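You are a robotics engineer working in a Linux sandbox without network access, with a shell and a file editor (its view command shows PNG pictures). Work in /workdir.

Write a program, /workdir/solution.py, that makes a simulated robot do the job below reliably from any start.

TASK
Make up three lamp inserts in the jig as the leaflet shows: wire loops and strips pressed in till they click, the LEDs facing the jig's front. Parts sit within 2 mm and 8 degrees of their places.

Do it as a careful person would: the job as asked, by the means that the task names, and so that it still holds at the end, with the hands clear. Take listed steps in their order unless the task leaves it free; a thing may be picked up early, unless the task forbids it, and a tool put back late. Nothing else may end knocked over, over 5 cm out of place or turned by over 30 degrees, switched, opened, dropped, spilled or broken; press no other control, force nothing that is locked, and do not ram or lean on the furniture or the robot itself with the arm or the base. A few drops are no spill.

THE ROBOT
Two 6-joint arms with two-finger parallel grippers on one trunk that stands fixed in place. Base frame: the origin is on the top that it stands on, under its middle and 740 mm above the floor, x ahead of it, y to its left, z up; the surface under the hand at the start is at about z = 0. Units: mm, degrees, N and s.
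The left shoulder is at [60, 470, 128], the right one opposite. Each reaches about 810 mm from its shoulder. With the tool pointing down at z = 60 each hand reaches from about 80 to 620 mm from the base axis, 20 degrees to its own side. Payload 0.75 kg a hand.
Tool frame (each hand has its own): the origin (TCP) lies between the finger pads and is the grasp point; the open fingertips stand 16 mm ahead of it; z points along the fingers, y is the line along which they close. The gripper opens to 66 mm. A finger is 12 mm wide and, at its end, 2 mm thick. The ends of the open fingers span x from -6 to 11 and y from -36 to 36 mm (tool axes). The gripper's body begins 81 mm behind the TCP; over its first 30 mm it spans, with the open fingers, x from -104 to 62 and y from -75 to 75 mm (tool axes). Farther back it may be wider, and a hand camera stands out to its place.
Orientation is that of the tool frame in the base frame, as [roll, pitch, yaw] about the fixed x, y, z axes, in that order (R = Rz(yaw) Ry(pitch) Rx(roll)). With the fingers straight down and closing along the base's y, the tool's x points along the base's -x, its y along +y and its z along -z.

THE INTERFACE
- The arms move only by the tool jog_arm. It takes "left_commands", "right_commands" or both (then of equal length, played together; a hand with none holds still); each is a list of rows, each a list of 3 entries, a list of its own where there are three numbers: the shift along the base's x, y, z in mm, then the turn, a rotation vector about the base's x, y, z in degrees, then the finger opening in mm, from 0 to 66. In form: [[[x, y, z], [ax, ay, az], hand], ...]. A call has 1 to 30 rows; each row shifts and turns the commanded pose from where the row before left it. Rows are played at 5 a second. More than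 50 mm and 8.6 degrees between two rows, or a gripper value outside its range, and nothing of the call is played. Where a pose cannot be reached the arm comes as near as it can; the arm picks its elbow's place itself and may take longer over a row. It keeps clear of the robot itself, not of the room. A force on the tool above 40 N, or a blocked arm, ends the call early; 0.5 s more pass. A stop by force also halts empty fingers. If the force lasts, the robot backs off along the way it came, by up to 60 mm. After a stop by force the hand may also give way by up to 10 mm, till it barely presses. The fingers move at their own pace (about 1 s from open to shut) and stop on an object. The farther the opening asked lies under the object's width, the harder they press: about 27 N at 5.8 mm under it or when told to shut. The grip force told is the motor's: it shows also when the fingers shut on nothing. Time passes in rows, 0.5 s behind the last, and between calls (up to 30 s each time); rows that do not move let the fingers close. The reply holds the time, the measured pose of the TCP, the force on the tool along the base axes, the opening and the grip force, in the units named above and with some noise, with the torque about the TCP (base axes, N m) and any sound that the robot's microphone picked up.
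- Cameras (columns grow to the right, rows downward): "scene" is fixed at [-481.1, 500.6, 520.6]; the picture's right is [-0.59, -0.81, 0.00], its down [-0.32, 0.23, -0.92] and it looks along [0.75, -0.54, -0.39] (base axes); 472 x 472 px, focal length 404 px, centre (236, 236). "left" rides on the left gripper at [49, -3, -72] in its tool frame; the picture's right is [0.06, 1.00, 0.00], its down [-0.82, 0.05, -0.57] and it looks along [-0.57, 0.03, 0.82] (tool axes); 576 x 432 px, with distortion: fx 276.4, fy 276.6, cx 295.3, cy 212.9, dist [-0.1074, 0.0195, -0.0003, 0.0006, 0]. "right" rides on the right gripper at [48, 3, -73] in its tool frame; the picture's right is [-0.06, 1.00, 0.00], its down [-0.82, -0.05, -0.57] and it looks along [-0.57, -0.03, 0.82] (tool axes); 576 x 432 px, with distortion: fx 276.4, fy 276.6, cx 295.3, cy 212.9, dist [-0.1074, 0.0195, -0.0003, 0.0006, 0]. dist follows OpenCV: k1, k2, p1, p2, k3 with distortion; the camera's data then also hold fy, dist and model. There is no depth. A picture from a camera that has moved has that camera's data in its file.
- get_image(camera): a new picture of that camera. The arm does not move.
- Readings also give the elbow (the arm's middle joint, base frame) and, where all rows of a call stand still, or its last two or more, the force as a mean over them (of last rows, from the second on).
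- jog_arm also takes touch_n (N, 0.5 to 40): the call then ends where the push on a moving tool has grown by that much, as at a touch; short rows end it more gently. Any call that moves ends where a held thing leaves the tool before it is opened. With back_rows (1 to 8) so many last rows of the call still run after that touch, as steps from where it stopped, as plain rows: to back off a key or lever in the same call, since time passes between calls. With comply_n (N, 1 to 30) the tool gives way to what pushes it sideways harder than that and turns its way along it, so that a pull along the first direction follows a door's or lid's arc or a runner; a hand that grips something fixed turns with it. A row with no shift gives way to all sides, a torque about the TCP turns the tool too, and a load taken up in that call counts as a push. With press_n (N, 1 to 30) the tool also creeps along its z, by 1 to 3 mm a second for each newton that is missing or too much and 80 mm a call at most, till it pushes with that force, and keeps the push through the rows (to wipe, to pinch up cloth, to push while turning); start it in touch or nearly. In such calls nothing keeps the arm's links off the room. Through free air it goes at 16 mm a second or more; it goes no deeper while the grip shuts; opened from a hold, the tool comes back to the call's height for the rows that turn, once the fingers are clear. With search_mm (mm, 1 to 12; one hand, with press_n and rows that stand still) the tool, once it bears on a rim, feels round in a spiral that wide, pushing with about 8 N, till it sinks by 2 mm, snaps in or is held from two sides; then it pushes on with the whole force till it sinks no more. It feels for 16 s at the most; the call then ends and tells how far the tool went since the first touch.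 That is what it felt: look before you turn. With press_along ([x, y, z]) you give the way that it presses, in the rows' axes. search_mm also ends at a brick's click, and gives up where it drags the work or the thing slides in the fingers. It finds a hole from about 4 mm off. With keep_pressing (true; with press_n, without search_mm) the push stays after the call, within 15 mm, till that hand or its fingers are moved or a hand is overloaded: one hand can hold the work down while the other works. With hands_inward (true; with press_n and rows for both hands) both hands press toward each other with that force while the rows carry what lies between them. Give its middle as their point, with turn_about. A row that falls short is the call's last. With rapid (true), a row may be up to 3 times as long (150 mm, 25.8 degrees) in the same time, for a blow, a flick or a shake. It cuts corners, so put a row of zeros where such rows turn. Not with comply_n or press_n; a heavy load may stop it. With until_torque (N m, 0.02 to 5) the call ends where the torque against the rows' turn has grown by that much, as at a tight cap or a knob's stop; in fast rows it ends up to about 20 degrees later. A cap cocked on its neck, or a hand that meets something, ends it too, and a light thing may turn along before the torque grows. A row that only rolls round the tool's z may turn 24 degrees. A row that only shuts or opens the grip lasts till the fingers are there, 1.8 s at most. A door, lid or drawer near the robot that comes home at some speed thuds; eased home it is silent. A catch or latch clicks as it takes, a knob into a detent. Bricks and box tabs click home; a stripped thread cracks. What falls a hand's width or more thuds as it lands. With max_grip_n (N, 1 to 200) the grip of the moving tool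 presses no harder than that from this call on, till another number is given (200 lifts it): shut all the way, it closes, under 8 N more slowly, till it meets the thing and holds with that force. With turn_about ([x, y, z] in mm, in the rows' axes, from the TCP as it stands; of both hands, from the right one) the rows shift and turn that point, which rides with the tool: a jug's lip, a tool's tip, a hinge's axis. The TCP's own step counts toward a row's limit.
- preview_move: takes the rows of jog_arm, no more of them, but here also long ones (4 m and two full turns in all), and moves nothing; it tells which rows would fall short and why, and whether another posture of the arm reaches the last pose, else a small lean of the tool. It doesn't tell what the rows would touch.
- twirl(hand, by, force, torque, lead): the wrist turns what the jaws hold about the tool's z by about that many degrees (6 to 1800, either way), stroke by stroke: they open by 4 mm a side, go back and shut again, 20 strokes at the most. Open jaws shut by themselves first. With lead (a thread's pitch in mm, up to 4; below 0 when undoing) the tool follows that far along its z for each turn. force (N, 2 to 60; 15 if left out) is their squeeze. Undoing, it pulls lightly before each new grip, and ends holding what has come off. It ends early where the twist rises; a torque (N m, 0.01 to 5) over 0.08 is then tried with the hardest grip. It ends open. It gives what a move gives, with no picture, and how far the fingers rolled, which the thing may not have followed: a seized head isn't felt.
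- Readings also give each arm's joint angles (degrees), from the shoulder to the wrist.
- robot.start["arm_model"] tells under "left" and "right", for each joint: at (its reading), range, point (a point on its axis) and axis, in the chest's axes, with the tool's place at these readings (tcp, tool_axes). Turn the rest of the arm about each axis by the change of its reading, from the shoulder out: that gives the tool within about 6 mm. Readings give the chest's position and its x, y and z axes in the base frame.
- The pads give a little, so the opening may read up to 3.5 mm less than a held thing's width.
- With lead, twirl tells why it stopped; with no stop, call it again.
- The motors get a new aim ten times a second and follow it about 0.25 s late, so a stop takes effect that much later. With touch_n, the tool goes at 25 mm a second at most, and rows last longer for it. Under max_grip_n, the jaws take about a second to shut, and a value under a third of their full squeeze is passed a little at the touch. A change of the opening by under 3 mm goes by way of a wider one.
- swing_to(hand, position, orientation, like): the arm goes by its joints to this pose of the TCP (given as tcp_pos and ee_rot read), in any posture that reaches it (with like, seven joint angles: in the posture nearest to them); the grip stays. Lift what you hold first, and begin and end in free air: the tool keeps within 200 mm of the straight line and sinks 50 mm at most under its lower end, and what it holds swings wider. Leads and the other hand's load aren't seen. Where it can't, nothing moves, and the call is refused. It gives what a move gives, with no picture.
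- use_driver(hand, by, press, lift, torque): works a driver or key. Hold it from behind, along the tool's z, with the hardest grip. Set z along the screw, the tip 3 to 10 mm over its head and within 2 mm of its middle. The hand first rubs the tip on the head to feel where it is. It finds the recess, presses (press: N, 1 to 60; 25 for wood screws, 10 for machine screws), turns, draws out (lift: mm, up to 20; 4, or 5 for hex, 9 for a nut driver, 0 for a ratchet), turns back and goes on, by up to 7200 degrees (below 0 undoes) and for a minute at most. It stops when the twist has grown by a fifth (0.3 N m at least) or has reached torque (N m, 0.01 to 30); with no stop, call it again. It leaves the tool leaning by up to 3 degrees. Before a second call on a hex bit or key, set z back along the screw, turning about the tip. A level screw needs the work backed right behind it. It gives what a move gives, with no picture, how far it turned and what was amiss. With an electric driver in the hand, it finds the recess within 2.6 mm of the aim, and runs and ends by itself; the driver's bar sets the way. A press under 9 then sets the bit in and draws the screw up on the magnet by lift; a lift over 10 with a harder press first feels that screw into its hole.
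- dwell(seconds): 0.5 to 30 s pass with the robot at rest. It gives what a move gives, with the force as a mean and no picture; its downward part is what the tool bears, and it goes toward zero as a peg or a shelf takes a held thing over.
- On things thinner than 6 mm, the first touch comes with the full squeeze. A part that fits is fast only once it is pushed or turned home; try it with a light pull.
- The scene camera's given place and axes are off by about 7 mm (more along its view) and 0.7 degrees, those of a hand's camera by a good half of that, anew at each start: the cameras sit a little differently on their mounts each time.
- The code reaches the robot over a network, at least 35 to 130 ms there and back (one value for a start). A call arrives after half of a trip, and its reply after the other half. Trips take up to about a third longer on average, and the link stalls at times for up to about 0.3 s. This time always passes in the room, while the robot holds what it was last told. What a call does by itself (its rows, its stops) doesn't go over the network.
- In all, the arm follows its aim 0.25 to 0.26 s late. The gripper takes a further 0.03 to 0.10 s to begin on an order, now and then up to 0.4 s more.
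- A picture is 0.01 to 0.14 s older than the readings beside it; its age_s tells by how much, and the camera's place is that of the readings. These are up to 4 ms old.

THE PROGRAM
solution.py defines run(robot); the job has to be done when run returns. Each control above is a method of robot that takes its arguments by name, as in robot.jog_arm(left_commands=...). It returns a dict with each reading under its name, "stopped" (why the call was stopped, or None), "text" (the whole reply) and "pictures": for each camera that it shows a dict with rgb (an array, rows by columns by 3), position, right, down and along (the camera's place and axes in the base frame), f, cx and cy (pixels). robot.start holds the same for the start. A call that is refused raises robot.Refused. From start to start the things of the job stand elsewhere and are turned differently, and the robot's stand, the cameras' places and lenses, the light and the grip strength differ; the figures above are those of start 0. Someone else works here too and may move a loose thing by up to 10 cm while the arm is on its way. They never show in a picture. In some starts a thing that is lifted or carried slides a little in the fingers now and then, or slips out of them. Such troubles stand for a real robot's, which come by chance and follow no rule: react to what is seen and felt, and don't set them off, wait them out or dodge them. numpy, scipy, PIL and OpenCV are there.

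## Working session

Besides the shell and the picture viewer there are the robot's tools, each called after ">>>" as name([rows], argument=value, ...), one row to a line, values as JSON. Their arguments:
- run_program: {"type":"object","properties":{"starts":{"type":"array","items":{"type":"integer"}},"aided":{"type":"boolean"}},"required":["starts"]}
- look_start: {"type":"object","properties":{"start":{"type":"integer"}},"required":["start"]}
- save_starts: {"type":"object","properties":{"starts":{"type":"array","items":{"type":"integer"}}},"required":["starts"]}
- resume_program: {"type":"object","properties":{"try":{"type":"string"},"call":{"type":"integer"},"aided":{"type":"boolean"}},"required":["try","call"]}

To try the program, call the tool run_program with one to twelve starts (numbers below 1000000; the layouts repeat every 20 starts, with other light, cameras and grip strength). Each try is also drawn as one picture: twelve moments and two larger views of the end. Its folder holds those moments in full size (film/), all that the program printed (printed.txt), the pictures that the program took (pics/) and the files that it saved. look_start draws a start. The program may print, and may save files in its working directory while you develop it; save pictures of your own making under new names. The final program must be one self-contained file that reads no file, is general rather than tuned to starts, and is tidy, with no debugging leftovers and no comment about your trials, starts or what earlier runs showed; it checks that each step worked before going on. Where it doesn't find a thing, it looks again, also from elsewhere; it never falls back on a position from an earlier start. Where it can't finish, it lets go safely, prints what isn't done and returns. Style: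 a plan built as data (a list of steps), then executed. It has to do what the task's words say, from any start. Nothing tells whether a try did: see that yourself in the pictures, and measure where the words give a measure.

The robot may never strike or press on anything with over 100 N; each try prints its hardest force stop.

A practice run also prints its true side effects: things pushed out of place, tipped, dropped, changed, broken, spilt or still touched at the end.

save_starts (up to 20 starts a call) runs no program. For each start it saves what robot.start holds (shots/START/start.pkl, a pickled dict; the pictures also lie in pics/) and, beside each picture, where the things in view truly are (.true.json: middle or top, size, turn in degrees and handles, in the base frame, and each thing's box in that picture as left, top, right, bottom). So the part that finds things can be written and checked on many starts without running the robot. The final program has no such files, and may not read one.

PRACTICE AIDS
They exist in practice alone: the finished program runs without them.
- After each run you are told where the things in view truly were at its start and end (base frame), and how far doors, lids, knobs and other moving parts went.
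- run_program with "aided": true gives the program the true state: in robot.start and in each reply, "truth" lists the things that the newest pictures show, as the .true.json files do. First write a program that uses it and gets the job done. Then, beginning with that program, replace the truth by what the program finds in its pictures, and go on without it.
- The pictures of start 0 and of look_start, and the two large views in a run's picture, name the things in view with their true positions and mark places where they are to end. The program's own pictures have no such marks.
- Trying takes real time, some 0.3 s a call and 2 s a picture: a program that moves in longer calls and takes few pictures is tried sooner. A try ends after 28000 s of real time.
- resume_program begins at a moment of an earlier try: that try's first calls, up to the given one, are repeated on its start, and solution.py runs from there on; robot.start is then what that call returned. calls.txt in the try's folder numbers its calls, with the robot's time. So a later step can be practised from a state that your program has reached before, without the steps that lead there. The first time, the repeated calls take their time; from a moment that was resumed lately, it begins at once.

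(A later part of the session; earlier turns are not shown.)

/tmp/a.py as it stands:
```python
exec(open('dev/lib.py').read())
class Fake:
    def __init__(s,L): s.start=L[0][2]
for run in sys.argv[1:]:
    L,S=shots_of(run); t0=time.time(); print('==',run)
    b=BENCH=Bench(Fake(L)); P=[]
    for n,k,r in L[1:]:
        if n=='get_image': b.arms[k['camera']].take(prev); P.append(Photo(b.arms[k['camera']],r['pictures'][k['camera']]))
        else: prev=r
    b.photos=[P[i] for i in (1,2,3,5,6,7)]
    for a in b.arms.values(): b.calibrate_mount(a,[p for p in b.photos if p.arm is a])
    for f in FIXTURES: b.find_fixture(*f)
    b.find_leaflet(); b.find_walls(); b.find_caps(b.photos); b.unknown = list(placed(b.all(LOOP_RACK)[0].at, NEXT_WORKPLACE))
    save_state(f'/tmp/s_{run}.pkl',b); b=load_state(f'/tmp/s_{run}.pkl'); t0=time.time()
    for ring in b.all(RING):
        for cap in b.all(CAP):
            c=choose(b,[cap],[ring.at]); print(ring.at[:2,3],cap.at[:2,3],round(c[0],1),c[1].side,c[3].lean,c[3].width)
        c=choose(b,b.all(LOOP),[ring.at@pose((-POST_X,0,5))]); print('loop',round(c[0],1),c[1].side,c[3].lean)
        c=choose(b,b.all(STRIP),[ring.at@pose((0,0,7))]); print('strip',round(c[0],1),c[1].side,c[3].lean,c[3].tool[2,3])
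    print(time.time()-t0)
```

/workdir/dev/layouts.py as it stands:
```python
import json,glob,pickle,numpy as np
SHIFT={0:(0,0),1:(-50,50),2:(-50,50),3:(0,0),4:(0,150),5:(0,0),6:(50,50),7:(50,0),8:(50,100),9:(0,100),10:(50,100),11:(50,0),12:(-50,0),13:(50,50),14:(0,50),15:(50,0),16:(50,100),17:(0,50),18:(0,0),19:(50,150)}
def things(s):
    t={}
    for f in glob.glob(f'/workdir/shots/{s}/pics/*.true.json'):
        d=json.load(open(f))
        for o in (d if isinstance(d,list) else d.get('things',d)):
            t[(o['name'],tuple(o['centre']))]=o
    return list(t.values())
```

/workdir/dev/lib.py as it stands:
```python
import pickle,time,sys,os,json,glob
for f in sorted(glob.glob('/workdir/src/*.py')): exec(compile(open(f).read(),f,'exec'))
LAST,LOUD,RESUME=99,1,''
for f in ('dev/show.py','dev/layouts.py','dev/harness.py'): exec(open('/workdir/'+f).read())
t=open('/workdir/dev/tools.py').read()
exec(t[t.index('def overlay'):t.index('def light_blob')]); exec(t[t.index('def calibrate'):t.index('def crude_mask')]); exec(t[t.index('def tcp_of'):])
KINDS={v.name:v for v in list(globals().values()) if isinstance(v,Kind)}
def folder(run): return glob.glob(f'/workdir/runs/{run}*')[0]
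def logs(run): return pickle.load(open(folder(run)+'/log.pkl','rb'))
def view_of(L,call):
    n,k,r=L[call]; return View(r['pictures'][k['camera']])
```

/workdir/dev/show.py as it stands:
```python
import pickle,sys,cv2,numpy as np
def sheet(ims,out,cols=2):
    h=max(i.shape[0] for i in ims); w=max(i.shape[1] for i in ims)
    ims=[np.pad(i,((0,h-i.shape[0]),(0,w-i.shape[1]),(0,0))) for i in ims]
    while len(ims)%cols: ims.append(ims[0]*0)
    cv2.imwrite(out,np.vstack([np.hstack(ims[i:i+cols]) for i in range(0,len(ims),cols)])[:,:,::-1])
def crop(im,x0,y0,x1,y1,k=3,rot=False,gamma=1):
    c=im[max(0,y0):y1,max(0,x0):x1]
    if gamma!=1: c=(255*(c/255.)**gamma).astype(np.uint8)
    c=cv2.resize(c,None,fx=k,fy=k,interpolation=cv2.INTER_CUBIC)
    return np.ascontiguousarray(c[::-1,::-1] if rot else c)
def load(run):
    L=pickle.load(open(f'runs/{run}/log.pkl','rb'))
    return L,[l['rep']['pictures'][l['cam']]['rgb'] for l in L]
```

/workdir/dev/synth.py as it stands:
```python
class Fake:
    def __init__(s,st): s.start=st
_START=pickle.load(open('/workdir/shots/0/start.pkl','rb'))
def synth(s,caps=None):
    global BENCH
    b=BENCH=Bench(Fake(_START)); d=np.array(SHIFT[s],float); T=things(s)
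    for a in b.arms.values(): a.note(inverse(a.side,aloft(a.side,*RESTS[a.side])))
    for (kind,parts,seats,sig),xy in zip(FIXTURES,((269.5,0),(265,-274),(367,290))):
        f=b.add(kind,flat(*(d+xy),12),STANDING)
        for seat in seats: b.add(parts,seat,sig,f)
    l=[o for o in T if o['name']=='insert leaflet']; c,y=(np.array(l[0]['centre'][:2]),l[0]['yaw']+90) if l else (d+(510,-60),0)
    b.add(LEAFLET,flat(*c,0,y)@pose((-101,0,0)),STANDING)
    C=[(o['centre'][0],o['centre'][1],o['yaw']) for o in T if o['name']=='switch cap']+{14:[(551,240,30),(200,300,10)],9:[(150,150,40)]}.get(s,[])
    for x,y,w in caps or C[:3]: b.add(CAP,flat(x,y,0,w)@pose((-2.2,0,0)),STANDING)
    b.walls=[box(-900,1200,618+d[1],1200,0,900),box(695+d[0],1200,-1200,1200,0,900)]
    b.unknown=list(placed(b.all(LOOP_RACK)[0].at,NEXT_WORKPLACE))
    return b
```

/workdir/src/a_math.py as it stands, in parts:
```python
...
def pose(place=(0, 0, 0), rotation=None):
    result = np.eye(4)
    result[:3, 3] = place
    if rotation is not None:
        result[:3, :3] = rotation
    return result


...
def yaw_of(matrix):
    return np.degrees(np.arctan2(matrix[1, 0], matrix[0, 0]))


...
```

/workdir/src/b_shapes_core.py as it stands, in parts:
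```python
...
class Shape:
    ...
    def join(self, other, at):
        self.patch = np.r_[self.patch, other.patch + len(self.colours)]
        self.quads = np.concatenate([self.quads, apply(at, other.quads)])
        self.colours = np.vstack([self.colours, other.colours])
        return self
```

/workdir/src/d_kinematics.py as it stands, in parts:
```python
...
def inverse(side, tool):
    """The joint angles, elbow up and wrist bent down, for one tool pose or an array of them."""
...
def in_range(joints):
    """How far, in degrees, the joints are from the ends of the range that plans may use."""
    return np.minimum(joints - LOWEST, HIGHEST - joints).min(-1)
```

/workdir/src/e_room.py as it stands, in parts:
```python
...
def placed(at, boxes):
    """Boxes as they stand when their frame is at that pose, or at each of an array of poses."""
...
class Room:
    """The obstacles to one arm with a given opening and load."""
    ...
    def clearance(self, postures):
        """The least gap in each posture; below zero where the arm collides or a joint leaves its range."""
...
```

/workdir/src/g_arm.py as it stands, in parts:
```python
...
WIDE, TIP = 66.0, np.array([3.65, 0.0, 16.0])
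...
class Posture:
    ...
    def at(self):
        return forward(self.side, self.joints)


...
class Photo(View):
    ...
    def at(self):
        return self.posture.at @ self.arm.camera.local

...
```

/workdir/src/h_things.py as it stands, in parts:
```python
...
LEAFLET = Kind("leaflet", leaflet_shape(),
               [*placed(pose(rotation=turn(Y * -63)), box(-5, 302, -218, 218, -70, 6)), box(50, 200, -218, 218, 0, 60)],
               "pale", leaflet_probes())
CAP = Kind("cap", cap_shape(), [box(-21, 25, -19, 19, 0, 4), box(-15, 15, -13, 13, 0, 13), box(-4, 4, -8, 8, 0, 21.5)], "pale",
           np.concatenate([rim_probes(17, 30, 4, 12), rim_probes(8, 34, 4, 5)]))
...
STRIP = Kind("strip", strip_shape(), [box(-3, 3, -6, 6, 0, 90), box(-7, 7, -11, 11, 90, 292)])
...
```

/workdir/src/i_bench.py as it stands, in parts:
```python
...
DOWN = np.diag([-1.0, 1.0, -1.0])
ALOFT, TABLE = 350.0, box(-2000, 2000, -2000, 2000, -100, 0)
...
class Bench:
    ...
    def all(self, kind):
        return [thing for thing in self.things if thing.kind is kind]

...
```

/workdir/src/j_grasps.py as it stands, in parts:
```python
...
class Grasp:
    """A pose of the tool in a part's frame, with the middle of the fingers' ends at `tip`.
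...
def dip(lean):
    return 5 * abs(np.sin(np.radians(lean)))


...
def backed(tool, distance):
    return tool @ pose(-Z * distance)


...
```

```bash
cd /workdir && OMP_NUM_THREADS=1 python3 /tmp/a.py 008_start14 008_start9 2>&1 | grep "cap \|leaflet" | cut -c1-100; cat > /tmp/t.py <<'E'
exec(open('dev/lib.py').read()); exec(open('dev/synth.py').read())
for s,i in ((2,0),(14,1),(12,1)):
    b=synth(s); cap=b.all(CAP)[i]; print(s,cap.at[:2,3],yaw_of(cap.at))
    obstacles=np.concatenate([b.obstacles([cap]),[TABLE]])
    for side in ('left',):
      for lean in range(-60,81,10):
        if abs(lean)<20: continue
        T=np.array([pose(cap.at[:3,3])@Grasp(y,lean,Z*(14.2+dip(lean)),0,0).tool for y in range(0,360,10)])
        q=inverse(side,np.array([T,pose(Z*15)@T,backed(T,25)]))
        g=Room(side,obstacles[:-1],20).clearance(q).reshape(3,-1).min(0); g=np.minimum(g,Room(side,[pose(-Z*20)@TABLE],20).clearance(q[0]))
        print(f'{lean:4d}',''.join(f'{int(x):3d}' if x>0 else '  .' for x in g))
print('    ',''.join(f'{y//10:3d}' for y in range(0,360,10)))
E
python3 /tmp/t.py
```

```text
[0] leaflet 3.51
[0] cap 0.87 0.87 [99.06  9.27  0.74] 111.35
[0] cap 0.84 0.87 [124.38 176.73   0.52] 56.71
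[0] cap 0.60 0.51 [542.68 244.83   3.49] -16.69
[0] cap 0.51 0.67 [484.04 316.97  -0.04] 31.32
[0] cap 0.52 0.60 [538.23 345.42   4.13] -74.63
[0] cap 0.53 0.61 [579.25 359.71   2.13] -72.40
[0] cap 0.58 0.44 [672.36 404.34  -2.34] -179.37
[0] cap 0.45 0.39 [504.26 273.07   2.26] 164.19
[0] cap 0.55 0.37 [ 614.04 -587.99   -1.01] 119.81
[0] cap 0.47 0.32 [ 461.63 -586.73    1.57] 60.70
[0] cap 0.41 0.40 [475.6  307.85   3.94] 57.78
[0] cap 0.39 0.84 [544.73 244.87   0.36] -66.57
[0] leaflet 3.22
[0] cap 0.89 0.88 [146.03 155.36   0.56] 15.99
[0] cap 0.73 0.85 [462.75 439.     1.79] -90.06
[0] cap 0.58 0.84 [188.66 416.62  -2.06] -179.25
2 [398.35 289.27] 128.0
 -60   .  .  .  .  .  .  0  8 15  .  .  .  .  .  .  .  .  .  .  .  .  .  .  .  5  .  .  .  .  .  .  .  .  .  .  .
 -50   .  .  .  .  .  . 13  7  7  .  .  .  .  .  .  .  .  .  .  .  .  .  .  .  .  .  .  .  .  .  .  .  .  .  .  .
 -40   .  .  .  .  .  .  .  .  .  .  .  .  .  .  .  .  .  .  .  .  .  .  .  .  .  .  .  .  .  .  .  .  .  .  .  .
 -30   .  .  .  .  .  .  .  .  .  .  .  .  .  .  .  .  .  .  .  .  .  .  .  .  .  .  .  .  .  .  .  .  .  .  .  .
 -20   .  .  .  .  .  .  .  .  .  .  .  .  .  .  .  .  .  .  .  .  .  .  .  .  .  .  .  .  .  .  .  .  .  .  .  .
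  20   .  .  .  .  .  .  .  .  .  .  .  .  .  .  .  .  .  .  .  .  .  .  .  .  .  .  .  .  .  .  .  .  .  .  .  .
  30   .  .  .  .  .  .  .  .  .  .  .  .  .  .  .  .  .  .  .  .  .  .  .  .  .  .  .  .  .  .  .  .  .  .  .  .
  40   .  .  .  .  .  .  .  .  .  .  .  .  .  .  .  .  .  .  .  .  .  .  .  .  .  .  .  .  .  .  .  .  .  .  .  .
  50   .  .  .  .  .  .  .  4  .  .  .  .  .  .  .  .  .  .  .  .  .  .  .  0 11  4  4  .  .  .  .  .  .  .  .  .
  60   .  .  .  .  .  .  5  1  .  .  .  .  .  .  .  .  .  .  .  .  .  .  .  .  .  9 15  .  .  .  .  .  .  .  .  .
  70   .  .  .  .  1  3  7  .  .  .  .  .  .  .  .  .  .  .  .  .  .  .  .  .  7 16 15  .  .  .  .  .  .  .  .  .
  80   .  .  .  .  .  .  3  .  .  .  .  .  .  .  .  .  .  .  .  .  .  .  .  .  9 19  0  .  .  .  .  .  .  .  .  .
14 [549.09 238.9 ] 29.999999999999996
 -60   .  .  .  .  .  .  .  .  .  .  5  .  .  .  .  .  .  .  .  .  .  .  .  .  .  .  .  .  .  .  .  .  .  .  .  .
 -50   .  .  .  .  .  .  .  .  .  .  .  .  .  .  .  .  .  .  .  .  .  .  .  .  .  .  .  .  .  .  .  .  .  .  .  .
 -40   .  .  .  .  .  .  .  .  .  .  .  .  .  .  .  .  .  .  .  .  .  .  .  .  .  .  .  .  .  .  .  .  .  .  .  .
 -30   .  .  .  .  .  .  .  .  .  .  .  .  .  .  .  .  .  .  .  .  .  .  .  .  .  .  .  .  .  .  .  .  .  .  .  .
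 -20   .  .  .  .  .  .  .  .  .  .  .  .  .  .  .  .  .  .  .  .  .  .  .  .  .  .  .  .  .  .  .  .  .  .  .  .
  20   .  .  .  .  .  .  .  .  .  .  .  .  .  .  .  .  .  .  .  .  .  .  .  .  .  .  .  .  .  .  .  .  .  .  .  .
  30   .  .  .  .  .  .  .  .  .  .  .  .  .  .  .  .  .  .  .  .  .  .  .  .  .  .  .  .  .  .  .  .  .  .  .  .
  40   .  .  .  .  .  .  .  .  .  .  .  .  .  .  .  .  .  .  .  .  .  .  .  .  .  .  .  .  .  .  .  .  .  .  .  .
  50   .  .  .  .  .  .  .  .  .  .  .  .  .  .  .  .  .  .  .  .  .  .  .  .  .  .  .  .  .  .  .  .  .  .  .  .
  60   .  .  .  .  .  .  .  .  .  .  .  .  .  .  .  .  .  .  .  .  .  .  .  .  .  .  .  .  3  .  .  .  .  .  .  .
  70   .  .  .  .  .  .  .  .  .  .  .  .  .  .  .  .  .  .  .  .  .  .  .  .  .  .  .  .  .  .  .  .  .  .  .  .
  80   .  .  .  .  .  .  .  .  .  .  .  .  .  .  .  .  .  .  .  .  .  .  .  .  .  .  .  .  .  .  .  .  .  .  .  .
12 [428.53 252.42] 134.0
 -60   .  .  .  . 10 20 29 30 30 26 10  .  .  .  .  .  .  .  .  .  .  .  .  .  .  .  .  .  .  .  .  .  .  .  .  .
 -50   .  .  .  .  1 10 18 27 30 29 10  .  .  .  .  .  .  .  .  .  .  .  .  .  .  .  .  .  .  .  .  .  .  .  .  .
 -40   .  .  .  .  .  2 20 14 15 13  7  .  .  .  .  .  .  .  .  .  .  .  .  .  .  .  .  .  .  .  .  .  .  .  .  .
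 -30   .  .  .  .  0  6 10  0  .  .  .  .  .  .  .  .  .  .  .  .  .  .  .  .  .  .  .  .  .  .  .  .  .  .  .  .
 -20   .  .  .  .  .  .  .  .  .  .  .  .  .  .  .  .  .  .  .  .  .  .  .  .  .  .  .  .  .  .  .  .  .  .  .  .
  20   .  .  .  .  .  .  .  .  .  .  .  .  .  .  .  .  .  .  .  .  .  .  .  .  .  .  .  .  .  .  .  .  .  .  .  .
  30   .  .  .  .  .  .  .  .  .  .  .  .  .  .  .  .  .  .  .  .  .  .  .  2  6  .  .  .  .  .  .  .  .  .  .  .
  40   .  .  .  .  .  .  .  .  .  .  .  .  .  .  .  .  .  .  .  .  .  .  .  7 24 12 11  9  3  .  .  .  .  .  .  .
  50   .  .  .  .  .  .  .  .  .  .  .  .  .  .  .  .  .  .  .  .  .  .  .  8 17 25 30 29 10  .  .  .  .  .  .  .
  60   .  .  .  .  .  .  .  .  .  .  .  .  .  .  .  .  .  .  .  .  .  .  8 19 27 30 30 29 10  .  .  .  .  .  .  .
  70   .  .  .  .  .  .  5  .  .  .  .  .  .  .  .  .  .  .  .  .  .  .  3 26 30 30 30 16  9  .  .  .  .  .  .  .
  80   .  .  .  .  .  .  .  .  .  .  .  .  .  .  .  .  .  .  .  .  .  .  .  8 19 30 30 12  .  .  .  .  .  .  .  .
       0  1  2  3  4  5  6  7  8  9 10 11 12 13 14 15 16 17 18 19 20 21 22 23 24 25 26 27 28 29 30 31 32 33 34 35
```

```bash
cd /workdir && sed -i 's/{14:\[(551,240,30),(200,300,10)\],9:\[(150,150,40)\]}/{14:[(551,240,-66),(127,178,57)],9:[(149,154,16)]}/' dev/synth.py && cat > /tmp/t.py <<'E'
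exec(open('dev/lib.py').read()); exec(open('dev/synth.py').read())
for s,i in ((2,0),(14,1)):
    b=synth(s); cap=b.all(CAP)[i]; print(s,cap.at[:2,3],yaw_of(cap.at),b.all(LEAFLET)[0].at[:2,3])
    obstacles=np.concatenate([b.obstacles([cap]),[TABLE]])
    A=np.array(list(itertools.product(range(0,360,5),range(20,76,5),range(-180,180,15))))
    R=Rotation.from_euler('ZY',np.c_[A[:,0],-A[:,1]],degrees=True).as_matrix()@DOWN@Rotation.from_euler('z',A[:,2:],degrees=True).as_matrix()
    T=np.tile(np.eye(4),(len(A),1,1)); T[:,:3,:3]=R; T[:,:3,3]=cap.at[:3,3]+Z*18; T=T@pose(-TIP)
    q=inverse('left',T); ok=in_range(q)>0; A,q,T=A[ok],q[ok],T[ok]
    g=np.concatenate([Room('left',np.concatenate([obstacles[:-1],[pose(-Z*6)@TABLE]]),20).clearance(x) for x in np.array_split(q,20)])
    for k in np.argsort(-g)[:10]:
        parts={n:Room('left',o,20).clearance(q[k])[0].round() for n,o in (('leaf',placed(b.all(LEAFLET)[0].at,LEAFLET.boxes)),('strips',np.concatenate([placed(t.at,STRIP.boxes) for t in b.all(STRIP)])),('table',[TABLE]))}
        print(A[k],g[k].round(1),q[k].round(),{k:float(v) for k,v in parts.items()})
E
python3 /tmp/t.py; ls runs/008_start14/pics | head -30
```

```text
2 [398.35 289.27] 128.0 [ 366.24 -117.8 ]
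[ 260   75 -105] 26.8 [  4.  37. 113. -71.  84.  46.] {'leaf': 30.0, 'strips': 27.0, 'table': -36.0}
[ 255   75 -120] 23.7 [  3.  39. 109. -67.  87.  29.] {'leaf': 30.0, 'strips': 24.0, 'table': -36.0}
[ 255   75 -105] 23.5 [  3.  39. 109. -67.  87.  44.] {'leaf': 30.0, 'strips': 23.0, 'table': -36.0}
[255  75 -15] 23.3 [  3.  38. 109. -67.  87. 134.] {'leaf': 30.0, 'strips': 23.0, 'table': -22.0}
[ 260   70 -105] 23.3 [  3.  34. 114. -69.  80.  43.] {'leaf': 30.0, 'strips': 23.0, 'table': -26.0}
[255  75 -75] 23.2 [  3.  38. 109. -67.  87.  74.] {'leaf': 30.0, 'strips': 23.0, 'table': -34.0}
[255  75 -30] 23.2 [  3.  38. 109. -67.  87. 119.] {'leaf': 30.0, 'strips': 23.0, 'table': -20.0}
[255  75 -45] 23.1 [  3.  38. 109. -67.  87. 104.] {'leaf': 30.0, 'strips': 23.0, 'table': -26.0}
[265  60 -90] 22.6 [  1.  26. 119. -67.  69.  52.] {'leaf': 30.0, 'strips': 23.0, 'table': 0.0}
[255  70 150] 21.6 [  2.  35. 111. -65.  83. -62.] {'leaf': 30.0, 'strips': 22.0, 'table': -51.0}
14 [550.11 242.01] -66.0 [397.06 -23.48]
[ 280   60 -180] 7.8 [ -5.  39.  93. -75.  60. -56.] {'leaf': 30.0, 'strips': 8.0, 'table': -30.0}
[280  60 165] 7.7 [ -5.  39.  93. -75.  60. -71.] {'leaf': 30.0, 'strips': 8.0, 'table': -33.0}
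[ 285   65 -105] 7.5 [ -5.  39.  97. -85.  59.  25.] {'leaf': 30.0, 'strips': 7.0, 'table': -15.0}
[285  65 -90] 7.4 [ -5.  39.  97. -85.  59.  40.] {'leaf': 30.0, 'strips': 7.0, 'table': -10.0}
[280  60 150] 7.4 [ -5.  39.  93. -75.  60. -86.] {'leaf': 30.0, 'strips': 7.0, 'table': -28.0}
[ 280   60 -165] 7.4 [ -5.  39.  92. -75.  60. -41.] {'leaf': 30.0, 'strips': 7.0, 'table': -33.0}
[ 285   65 -120] 7.3 [ -5.  39.  97. -85.  59.  10.] {'leaf': 30.0, 'strips': 7.0, 'table': -15.0}
[285  65 -75] 7.2 [ -5.  39.  97. -85.  59.  55.] {'leaf': 30.0, 'strips': 7.0, 'table': -14.0}
[280  60 135] 7.1 [  -5.   39.   93.  -75.   60. -101.] {'leaf': 30.0, 'strips': 7.0, 'table': -18.0}
[280  60 -75] 7.0 [ -5.  39.  91. -75.  60.  47.] {'leaf': 30.0, 'strips': 7.0, 'table': -3.0}
000_left.json
000_left.png
000_right.json
000_right.png
000_scene.json
000_scene.png
007_left.json
007_left.png
010_left.json
010_left.png
012_left.json
012_left.png
015_left.json
015_left.png
018_left.json
018_left.png
020_right.json
020_right.png
022_right.json
022_right.png
025_right.json
025_right.png
027_right.json
027_right.png
```

>>> look_start(start=14)

```text
time_s: 0.0
left_tcp_pos: [351.1, 32.2, 209.6]
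left_ee_rot: [178.9, -0.6, 179.5]
left_ft_force: [0.3, -1.7, 0.7]
left_moment: [0.05, 0.05, -0.03]
left_gripper_width: 66.0
left_finger_force: 0.0
left_joint angles: [56.4, 43.2, 0.0, 26.6, -0.1, 111.5, 55.9]
left_elbow: [198.0, 262.9, 305.9]
right_tcp_pos: [392.1, -277.1, 212.2]
right_ee_rot: [-179.3, -1.0, -179.9]
right_ft_force: [0.6, 0.4, 0.4]
right_moment: [0.02, 0.02, -0.01]
right_gripper_width: 66.0
right_finger_force: 0.0
right_joint angles: [30.2, 5.6, 0.0, 86.1, -0.1, 89.5, 30.0]
right_elbow: [136.1, -425.0, 421.1]
chest position: [-0.2, -0.0, 127.9]
chest axes: [[1.0, -0.0002, 0.0], [0.0002, 1.0, 0.0], [0.0, 0.0, 1.0]]
pictures: runs/017_start14/pics/000_scene.png, runs/017_start14/pics/000_right.png, runs/017_start14/pics/000_left.png
```

```bash
cd /workdir && wc -l src/* dev/* && cat src/a_math.py src/b_shapes_core.py src/b_shapes_parts.py
```

```text
    63 src/a_math.py
    68 src/b_shapes_core.py
   100 src/b_shapes_parts.py
   238 src/c_vision.py
    57 src/d_kinematics.py
   152 src/e_room.py
    72 src/f_belief.py
   208 src/g_arm.py
   129 src/h_things.py
   215 src/i_bench.py
    69 src/j_grasps.py
    98 src/k_work.py
    38 dev/base.py
     3 dev/build.sh
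    14 dev/capposes.pkl
    30 dev/e1.py
    10 dev/e10.py
    33 dev/e2.py
    43 dev/e3.py
    23 dev/e4.py
    32 dev/e5.py
    27 dev/e6.py
    23 dev/e7.py
    21 dev/e8.py
    24 dev/e9.py
     2 dev/exp.sh
    49 dev/fixposes.pkl
    53 dev/harness.py
    37 dev/kin.py
     9 dev/layouts.py
    11 dev/lib.py
   112 dev/models.py
     1 dev/mount4.pkl
  1873 dev/obs.pkl
    17 dev/rec.py
     7 dev/seen.py
    14 dev/show.py
    17 dev/synth.py
    80 dev/tools.py
  4072 total
import itertools
from functools import cached_property

import cv2
import numpy as np
from scipy.optimize import least_squares
from scipy.spatial.transform import Rotation

# ---------------------------------------------------------------- poses (4 x 4 matrices; mm and degrees)

X, Y, Z = np.eye(3)


def turn(vector):
    return Rotation.from_rotvec(np.array(vector, float), degrees=True).as_matrix()


def turn_of(matrix):
    return Rotation.from_matrix(matrix[:3, :3]).as_rotvec(degrees=True)


def pose(place=(0, 0, 0), rotation=None):
    result = np.eye(4)
    result[:3, 3] = place
    if rotation is not None:
        result[:3, :3] = rotation
    return result


def flat(x, y, z=0.0, yaw=0.0):
    return pose((x, y, z), turn(Z * yaw))


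def nudge(twist):
    return pose(twist[:3], turn(twist[3:]))


def twist_of(matrix):
    return np.r_[matrix[:3, 3], turn_of(matrix)]


def inv(matrix):
    return pose(-matrix[:3, :3].T @ matrix[:3, 3], matrix[:3, :3].T)


def apply(matrix, points):
    return np.asarray(points, float) @ matrix[:3, :3].T + matrix[:3, 3]


def yaw_of(matrix):
    return np.degrees(np.arctan2(matrix[1, 0], matrix[0, 0]))


def norm(vector):
    return float(np.linalg.norm(vector))


def wrap(angle, period=360.0):
    return (angle + period / 2) % period - period / 2


def spread(*sigmas):
    return np.diag(np.square(np.array(sigmas, float)))


# ---------------------------------------------------------------- shapes of the parts and fixtures

WOOD, WHITE, SHADE, GREY = (165, 130, 82), (190, 190, 182), (135, 128, 122), (118, 126, 124)
DARK, BLACK, COPPER = (62, 64, 60), (24, 22, 22), (120, 76, 45)
BLUE, NAVY, PLATE, BOARD = (55, 80, 125), (26, 42, 72), (78, 58, 54), (100, 75, 46)
STEEL, RUST = (135, 140, 160), (105, 48, 28)

BOARD_TOP, POST_X, POST_TOP, TOWER_TOP, STRIP_LENGTH = 12.0, 11.92, 9.74, 21.2, 288.0
RINGS = [flat(0, y, 0, 180) for y in (-90, 0, 90)]
LOOP_HOLDERS = [flat(x, y, 0, 90) for x in (-26, 26) for y in (-45, 0, 45)]
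STRIP_HOLDERS = [flat(0, y, 0, 180) for y in (58, 0, -58)]


def oblong(x0, x1, y0, y1, z):
    return np.array([[x0, y0, z], [x1, y0, z], [x1, y1, z], [x0, y1, z]], float)


def centred(x, y, half_x, half_y, z):
    return oblong(x - half_x, x + half_x, y - half_y, y + half_y, z)


def circle(radius, z, sides=32, start=0.0, end=360.0):
    angles = np.radians(np.linspace(start, end, sides + 1))
    return np.stack([radius * np.cos(angles), radius * np.sin(angles), np.full(sides + 1, float(z))], 1)


class Shape:
    """Quads, anticlockwise from outside, in patches of one colour each."""

    def __init__(self):
        self.quads, self.patch, self.colours = np.zeros((0, 4, 3)), np.zeros(0, int), np.zeros((0, 3))

    @property
    def corners(self):
        return self.quads.reshape(-1, 3)

    def add(self, quads, colour):
        quads = np.reshape(quads, (-1, 4, 3))
        self.patch = np.r_[self.patch, np.full(len(quads), len(self.colours))]
        self.quads, self.colours = np.concatenate([self.quads, quads]), np.vstack([self.colours, colour])
        return self

    def strip(self, first, second, colour, patches=1):
        """The surface between two lines."""
        for quads in np.array_split(np.stack([first[:-1], first[1:], second[1:], second[:-1]], 1), patches):
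            self.add(quads, colour)
        return self

    def sleeve(self, first, second, colour, patches=4):
        """The surface between two closed outlines."""
        return self.strip(np.vstack([first, first[:1]]), np.vstack([second, second[:1]]), colour, patches)

    def block(self, top, foot, colour, side):
        return self.add(top, colour).sleeve(top * [1, 1, 0] + Z * foot, top, side)

    def socket(self, outlines, foot, colour, side, funnel):
        """A post with a funnelled hole, from the outlines of its top, its mouth and its throat."""
        top, mouth, throat = outlines
        self.sleeve(top * [1, 1, 0] + Z * foot, top, side).sleeve(top, mouth, colour, 1)
        return self.sleeve(mouth, throat, funnel).add(throat, DARK)

    def join(self, other, at):
        self.patch = np.r_[self.patch, other.patch + len(self.colours)]
        self.quads = np.concatenate([self.quads, apply(at, other.quads)])
        self.colours = np.vstack([self.colours, other.colours])
        return self


def cap_shape():
    """Origin under the middle of the disc, x toward the tab."""
    shape = Shape()
    profile = ((21, 0), (21, 1.86), (19.75, 1.86), (19.75, 3.76), (18.41, 3.76), (18.41, 1.36), (0, 1.36))
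    for outer, inner, colour in zip(profile, profile[1:], (SHADE, WHITE, SHADE, WHITE, GREY, GREY)):
        shape.strip(circle(*outer), circle(*inner), colour, 4 if inner[0] else 1)
    shape.block(centred(0, 0, 6.48, 12.76, 12.54), 1.36, WHITE, SHADE)
    tower = [centred(0, 0, 3.18, 7.59, TOWER_TOP), centred(0, 0, 2.4, 6.81, TOWER_TOP), centred(0, 0, 1, 5.35, 19.24)]
    shape.socket(tower, 12.54, WHITE, SHADE, SHADE)
    for x, y in itertools.product((POST_X, -POST_X), (6.95, -6.95)):
        post = [centred(x, y, half, half, z) for half, z in ((2.85, POST_TOP), (2.23, POST_TOP), (0.72, 7.92))]
        shape.socket(post, 1.36, GREY, DARK, (85, 90, 88))
    shape.block(oblong(19.8, 25.31, -2.46, 2.46, 3.8), 0, WHITE, SHADE)
    shape.block(oblong(9.1, 14.3, -3.97, 3.97, 4.93), 1.36, COPPER, DARK)
    shape.add([centred(3.5, 10.89, 1.5, 0.3, 12.6), centred(3.5, 10.89, 0.3, 1.5, 12.6)], DARK)
    shape.add([centred(0, y, 2.4, 0.3, 12.6) for y in (7.81, -7.81)], DARK)
    return shape.add([centred(0, y, 2.29, 1.71, 12.6) for y in (11.05, -11.05)], (110, 100, 96))


def loop_shape():
    """Origin between the tips of the pins, z up, y from leg to leg."""
    def wire(path, radius):
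        along = np.gradient(path, axis=0)
        across = np.cross(along / np.linalg.norm(along, axis=1, keepdims=True), X)
        section = circle(radius, 0, 8)[None]
        rings = path[:, None] + section[..., :1] * X + section[..., 1:2] * across[:, None]
        return np.stack([rings[:-1, :-1], rings[:-1, 1:], rings[1:, 1:], rings[1:, :-1]], 2)

    arch = [(0, 7.05 * x, 17.36 + 6.68 * y) for x, y, _ in circle(1, 0, 10, 0, 180)]
    body = wire(np.array([(0, 7.05, 5), (0, 7.05, 16.4), *arch, (0, -7.05, 16.4), (0, -7.05, 5)]), 0.95)
    shape = Shape()
    for part in np.split(body, (2, 5, 9, 12)):
        shape.add(part, (185, 183, 180))
    for y in (7.05, -7.05):
        shape.add(wire(np.array([(0, y, 0), (0, y, 5.0)]), 0.5), (110, 105, 100))
    return shape


def strip_shape():
    """Origin in the middle of the lower end, z up, the LEDs toward x."""
    shape = Shape().block(centred(0, 0, 0.9, 5, STRIP_LENGTH), 0, RUST, STEEL)
    shape.colours[[1, 3, 4]] = RUST
    return shape


def ring_shape():
    """Origin in the middle, on the plate; the gap is toward x."""
    def outline(radius, z):
        line = circle(radius, z, 17, 10, 350)
        line[[0, -1], 1] = 3.84, -3.84
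        return line

    lines = [outline(*corner) for corner in ((27.2, 0), (27.2, 6.48), (23.53, 6.48), (21.59, 4.04), (21.59, 0))]
    ring = Shape()
    for outer, inner, colour, patches in zip(lines, lines[1:], (NAVY, BLUE, BLUE, NAVY), (4, 2, 6, 4)):
        ring.strip(outer, inner, colour, patches)
    return ring.add([lines[n][0] for n in (0, 1, 2, 4)], NAVY).add([lines[n][-1] for n in (4, 2, 1, 0)], NAVY)


def plate_shape():
    """The jig without its rings. Origin in the middle one, on the plate; the front is toward -x."""
    shape = Shape().block(oblong(-52, 43.7, -139.8, 139.8, 0), -BOARD_TOP, PLATE, (40, 25, 20))
    return shape.add(oblong(-48.6, -37.4, -48.2, 48.2, 0.2), (170, 168, 160))


def rack_shape(board, holder, slot, height, seats):
    """Origin in the middle of the board's top."""
    shape = Shape().block(centred(0, 0, *board, 0), -BOARD_TOP, BOARD, (60, 42, 22))
    top, mouth = centred(0, 0, *holder, height), centred(0, 0, *slot, height)
    for seat in seats:
        shape.join(Shape().sleeve(top * [1, 1, 0], top, (36, 54, 90)).sleeve(top, mouth, BLUE, 1).add(mouth, NAVY), seat)
    return shape


def finger_shape(opening):
    """Both fingers, in the tool's frame."""
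    tip, middle = oblong(-1.3, 8.6, 0, 2, 16), oblong(-16.2, 16.7, 4.1, 20, -25)
    root, carriage = oblong(-27, 25, 7, 25, -55), oblong(-27, 25, 7, 25, -75)
    finger = Shape().add(tip, BLACK).sleeve(middle, tip, BLACK).sleeve(root, middle, BLACK).sleeve(carriage, root, BLACK)
    shape = Shape().join(finger, pose(Y * opening / 2))
    finger.quads = (finger.quads * [1, -1, 1])[:, ::-1]
    return shape.join(finger, pose(-Y * opening / 2))


def finger_edges(opening):
    """Points on the edges that a hand's camera sees as the outline of its fingers, and those edges' directions."""
    edges = (((16.74, 20.05, -25), (8.57, 2.05, 16), 24), ((7.7, 0, 16), (-0.4, 0, 16), 5), ((-1.28, -0.09, 16), (-21.65, 5.61, -40), 24))
    points, directions = [], []
    for sign, (first, last, count) in itertools.product((1, -1), edges):
        line = (np.linspace(first, last, count + 2)[1:-1] + Y * opening / 2) * [1, sign, 1]
        points.append(line)
        directions.append(np.gradient(line, axis=0) * sign)
    return np.concatenate(points), np.concatenate(directions)


def leaflet_shape():
    """Origin in the middle of the face's lower edge; it faces -x and leans back."""
    return Shape().join(Shape().add(oblong(0, 297, -210, 210, 0), WHITE), pose(rotation=turn(Y * -63)))
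```

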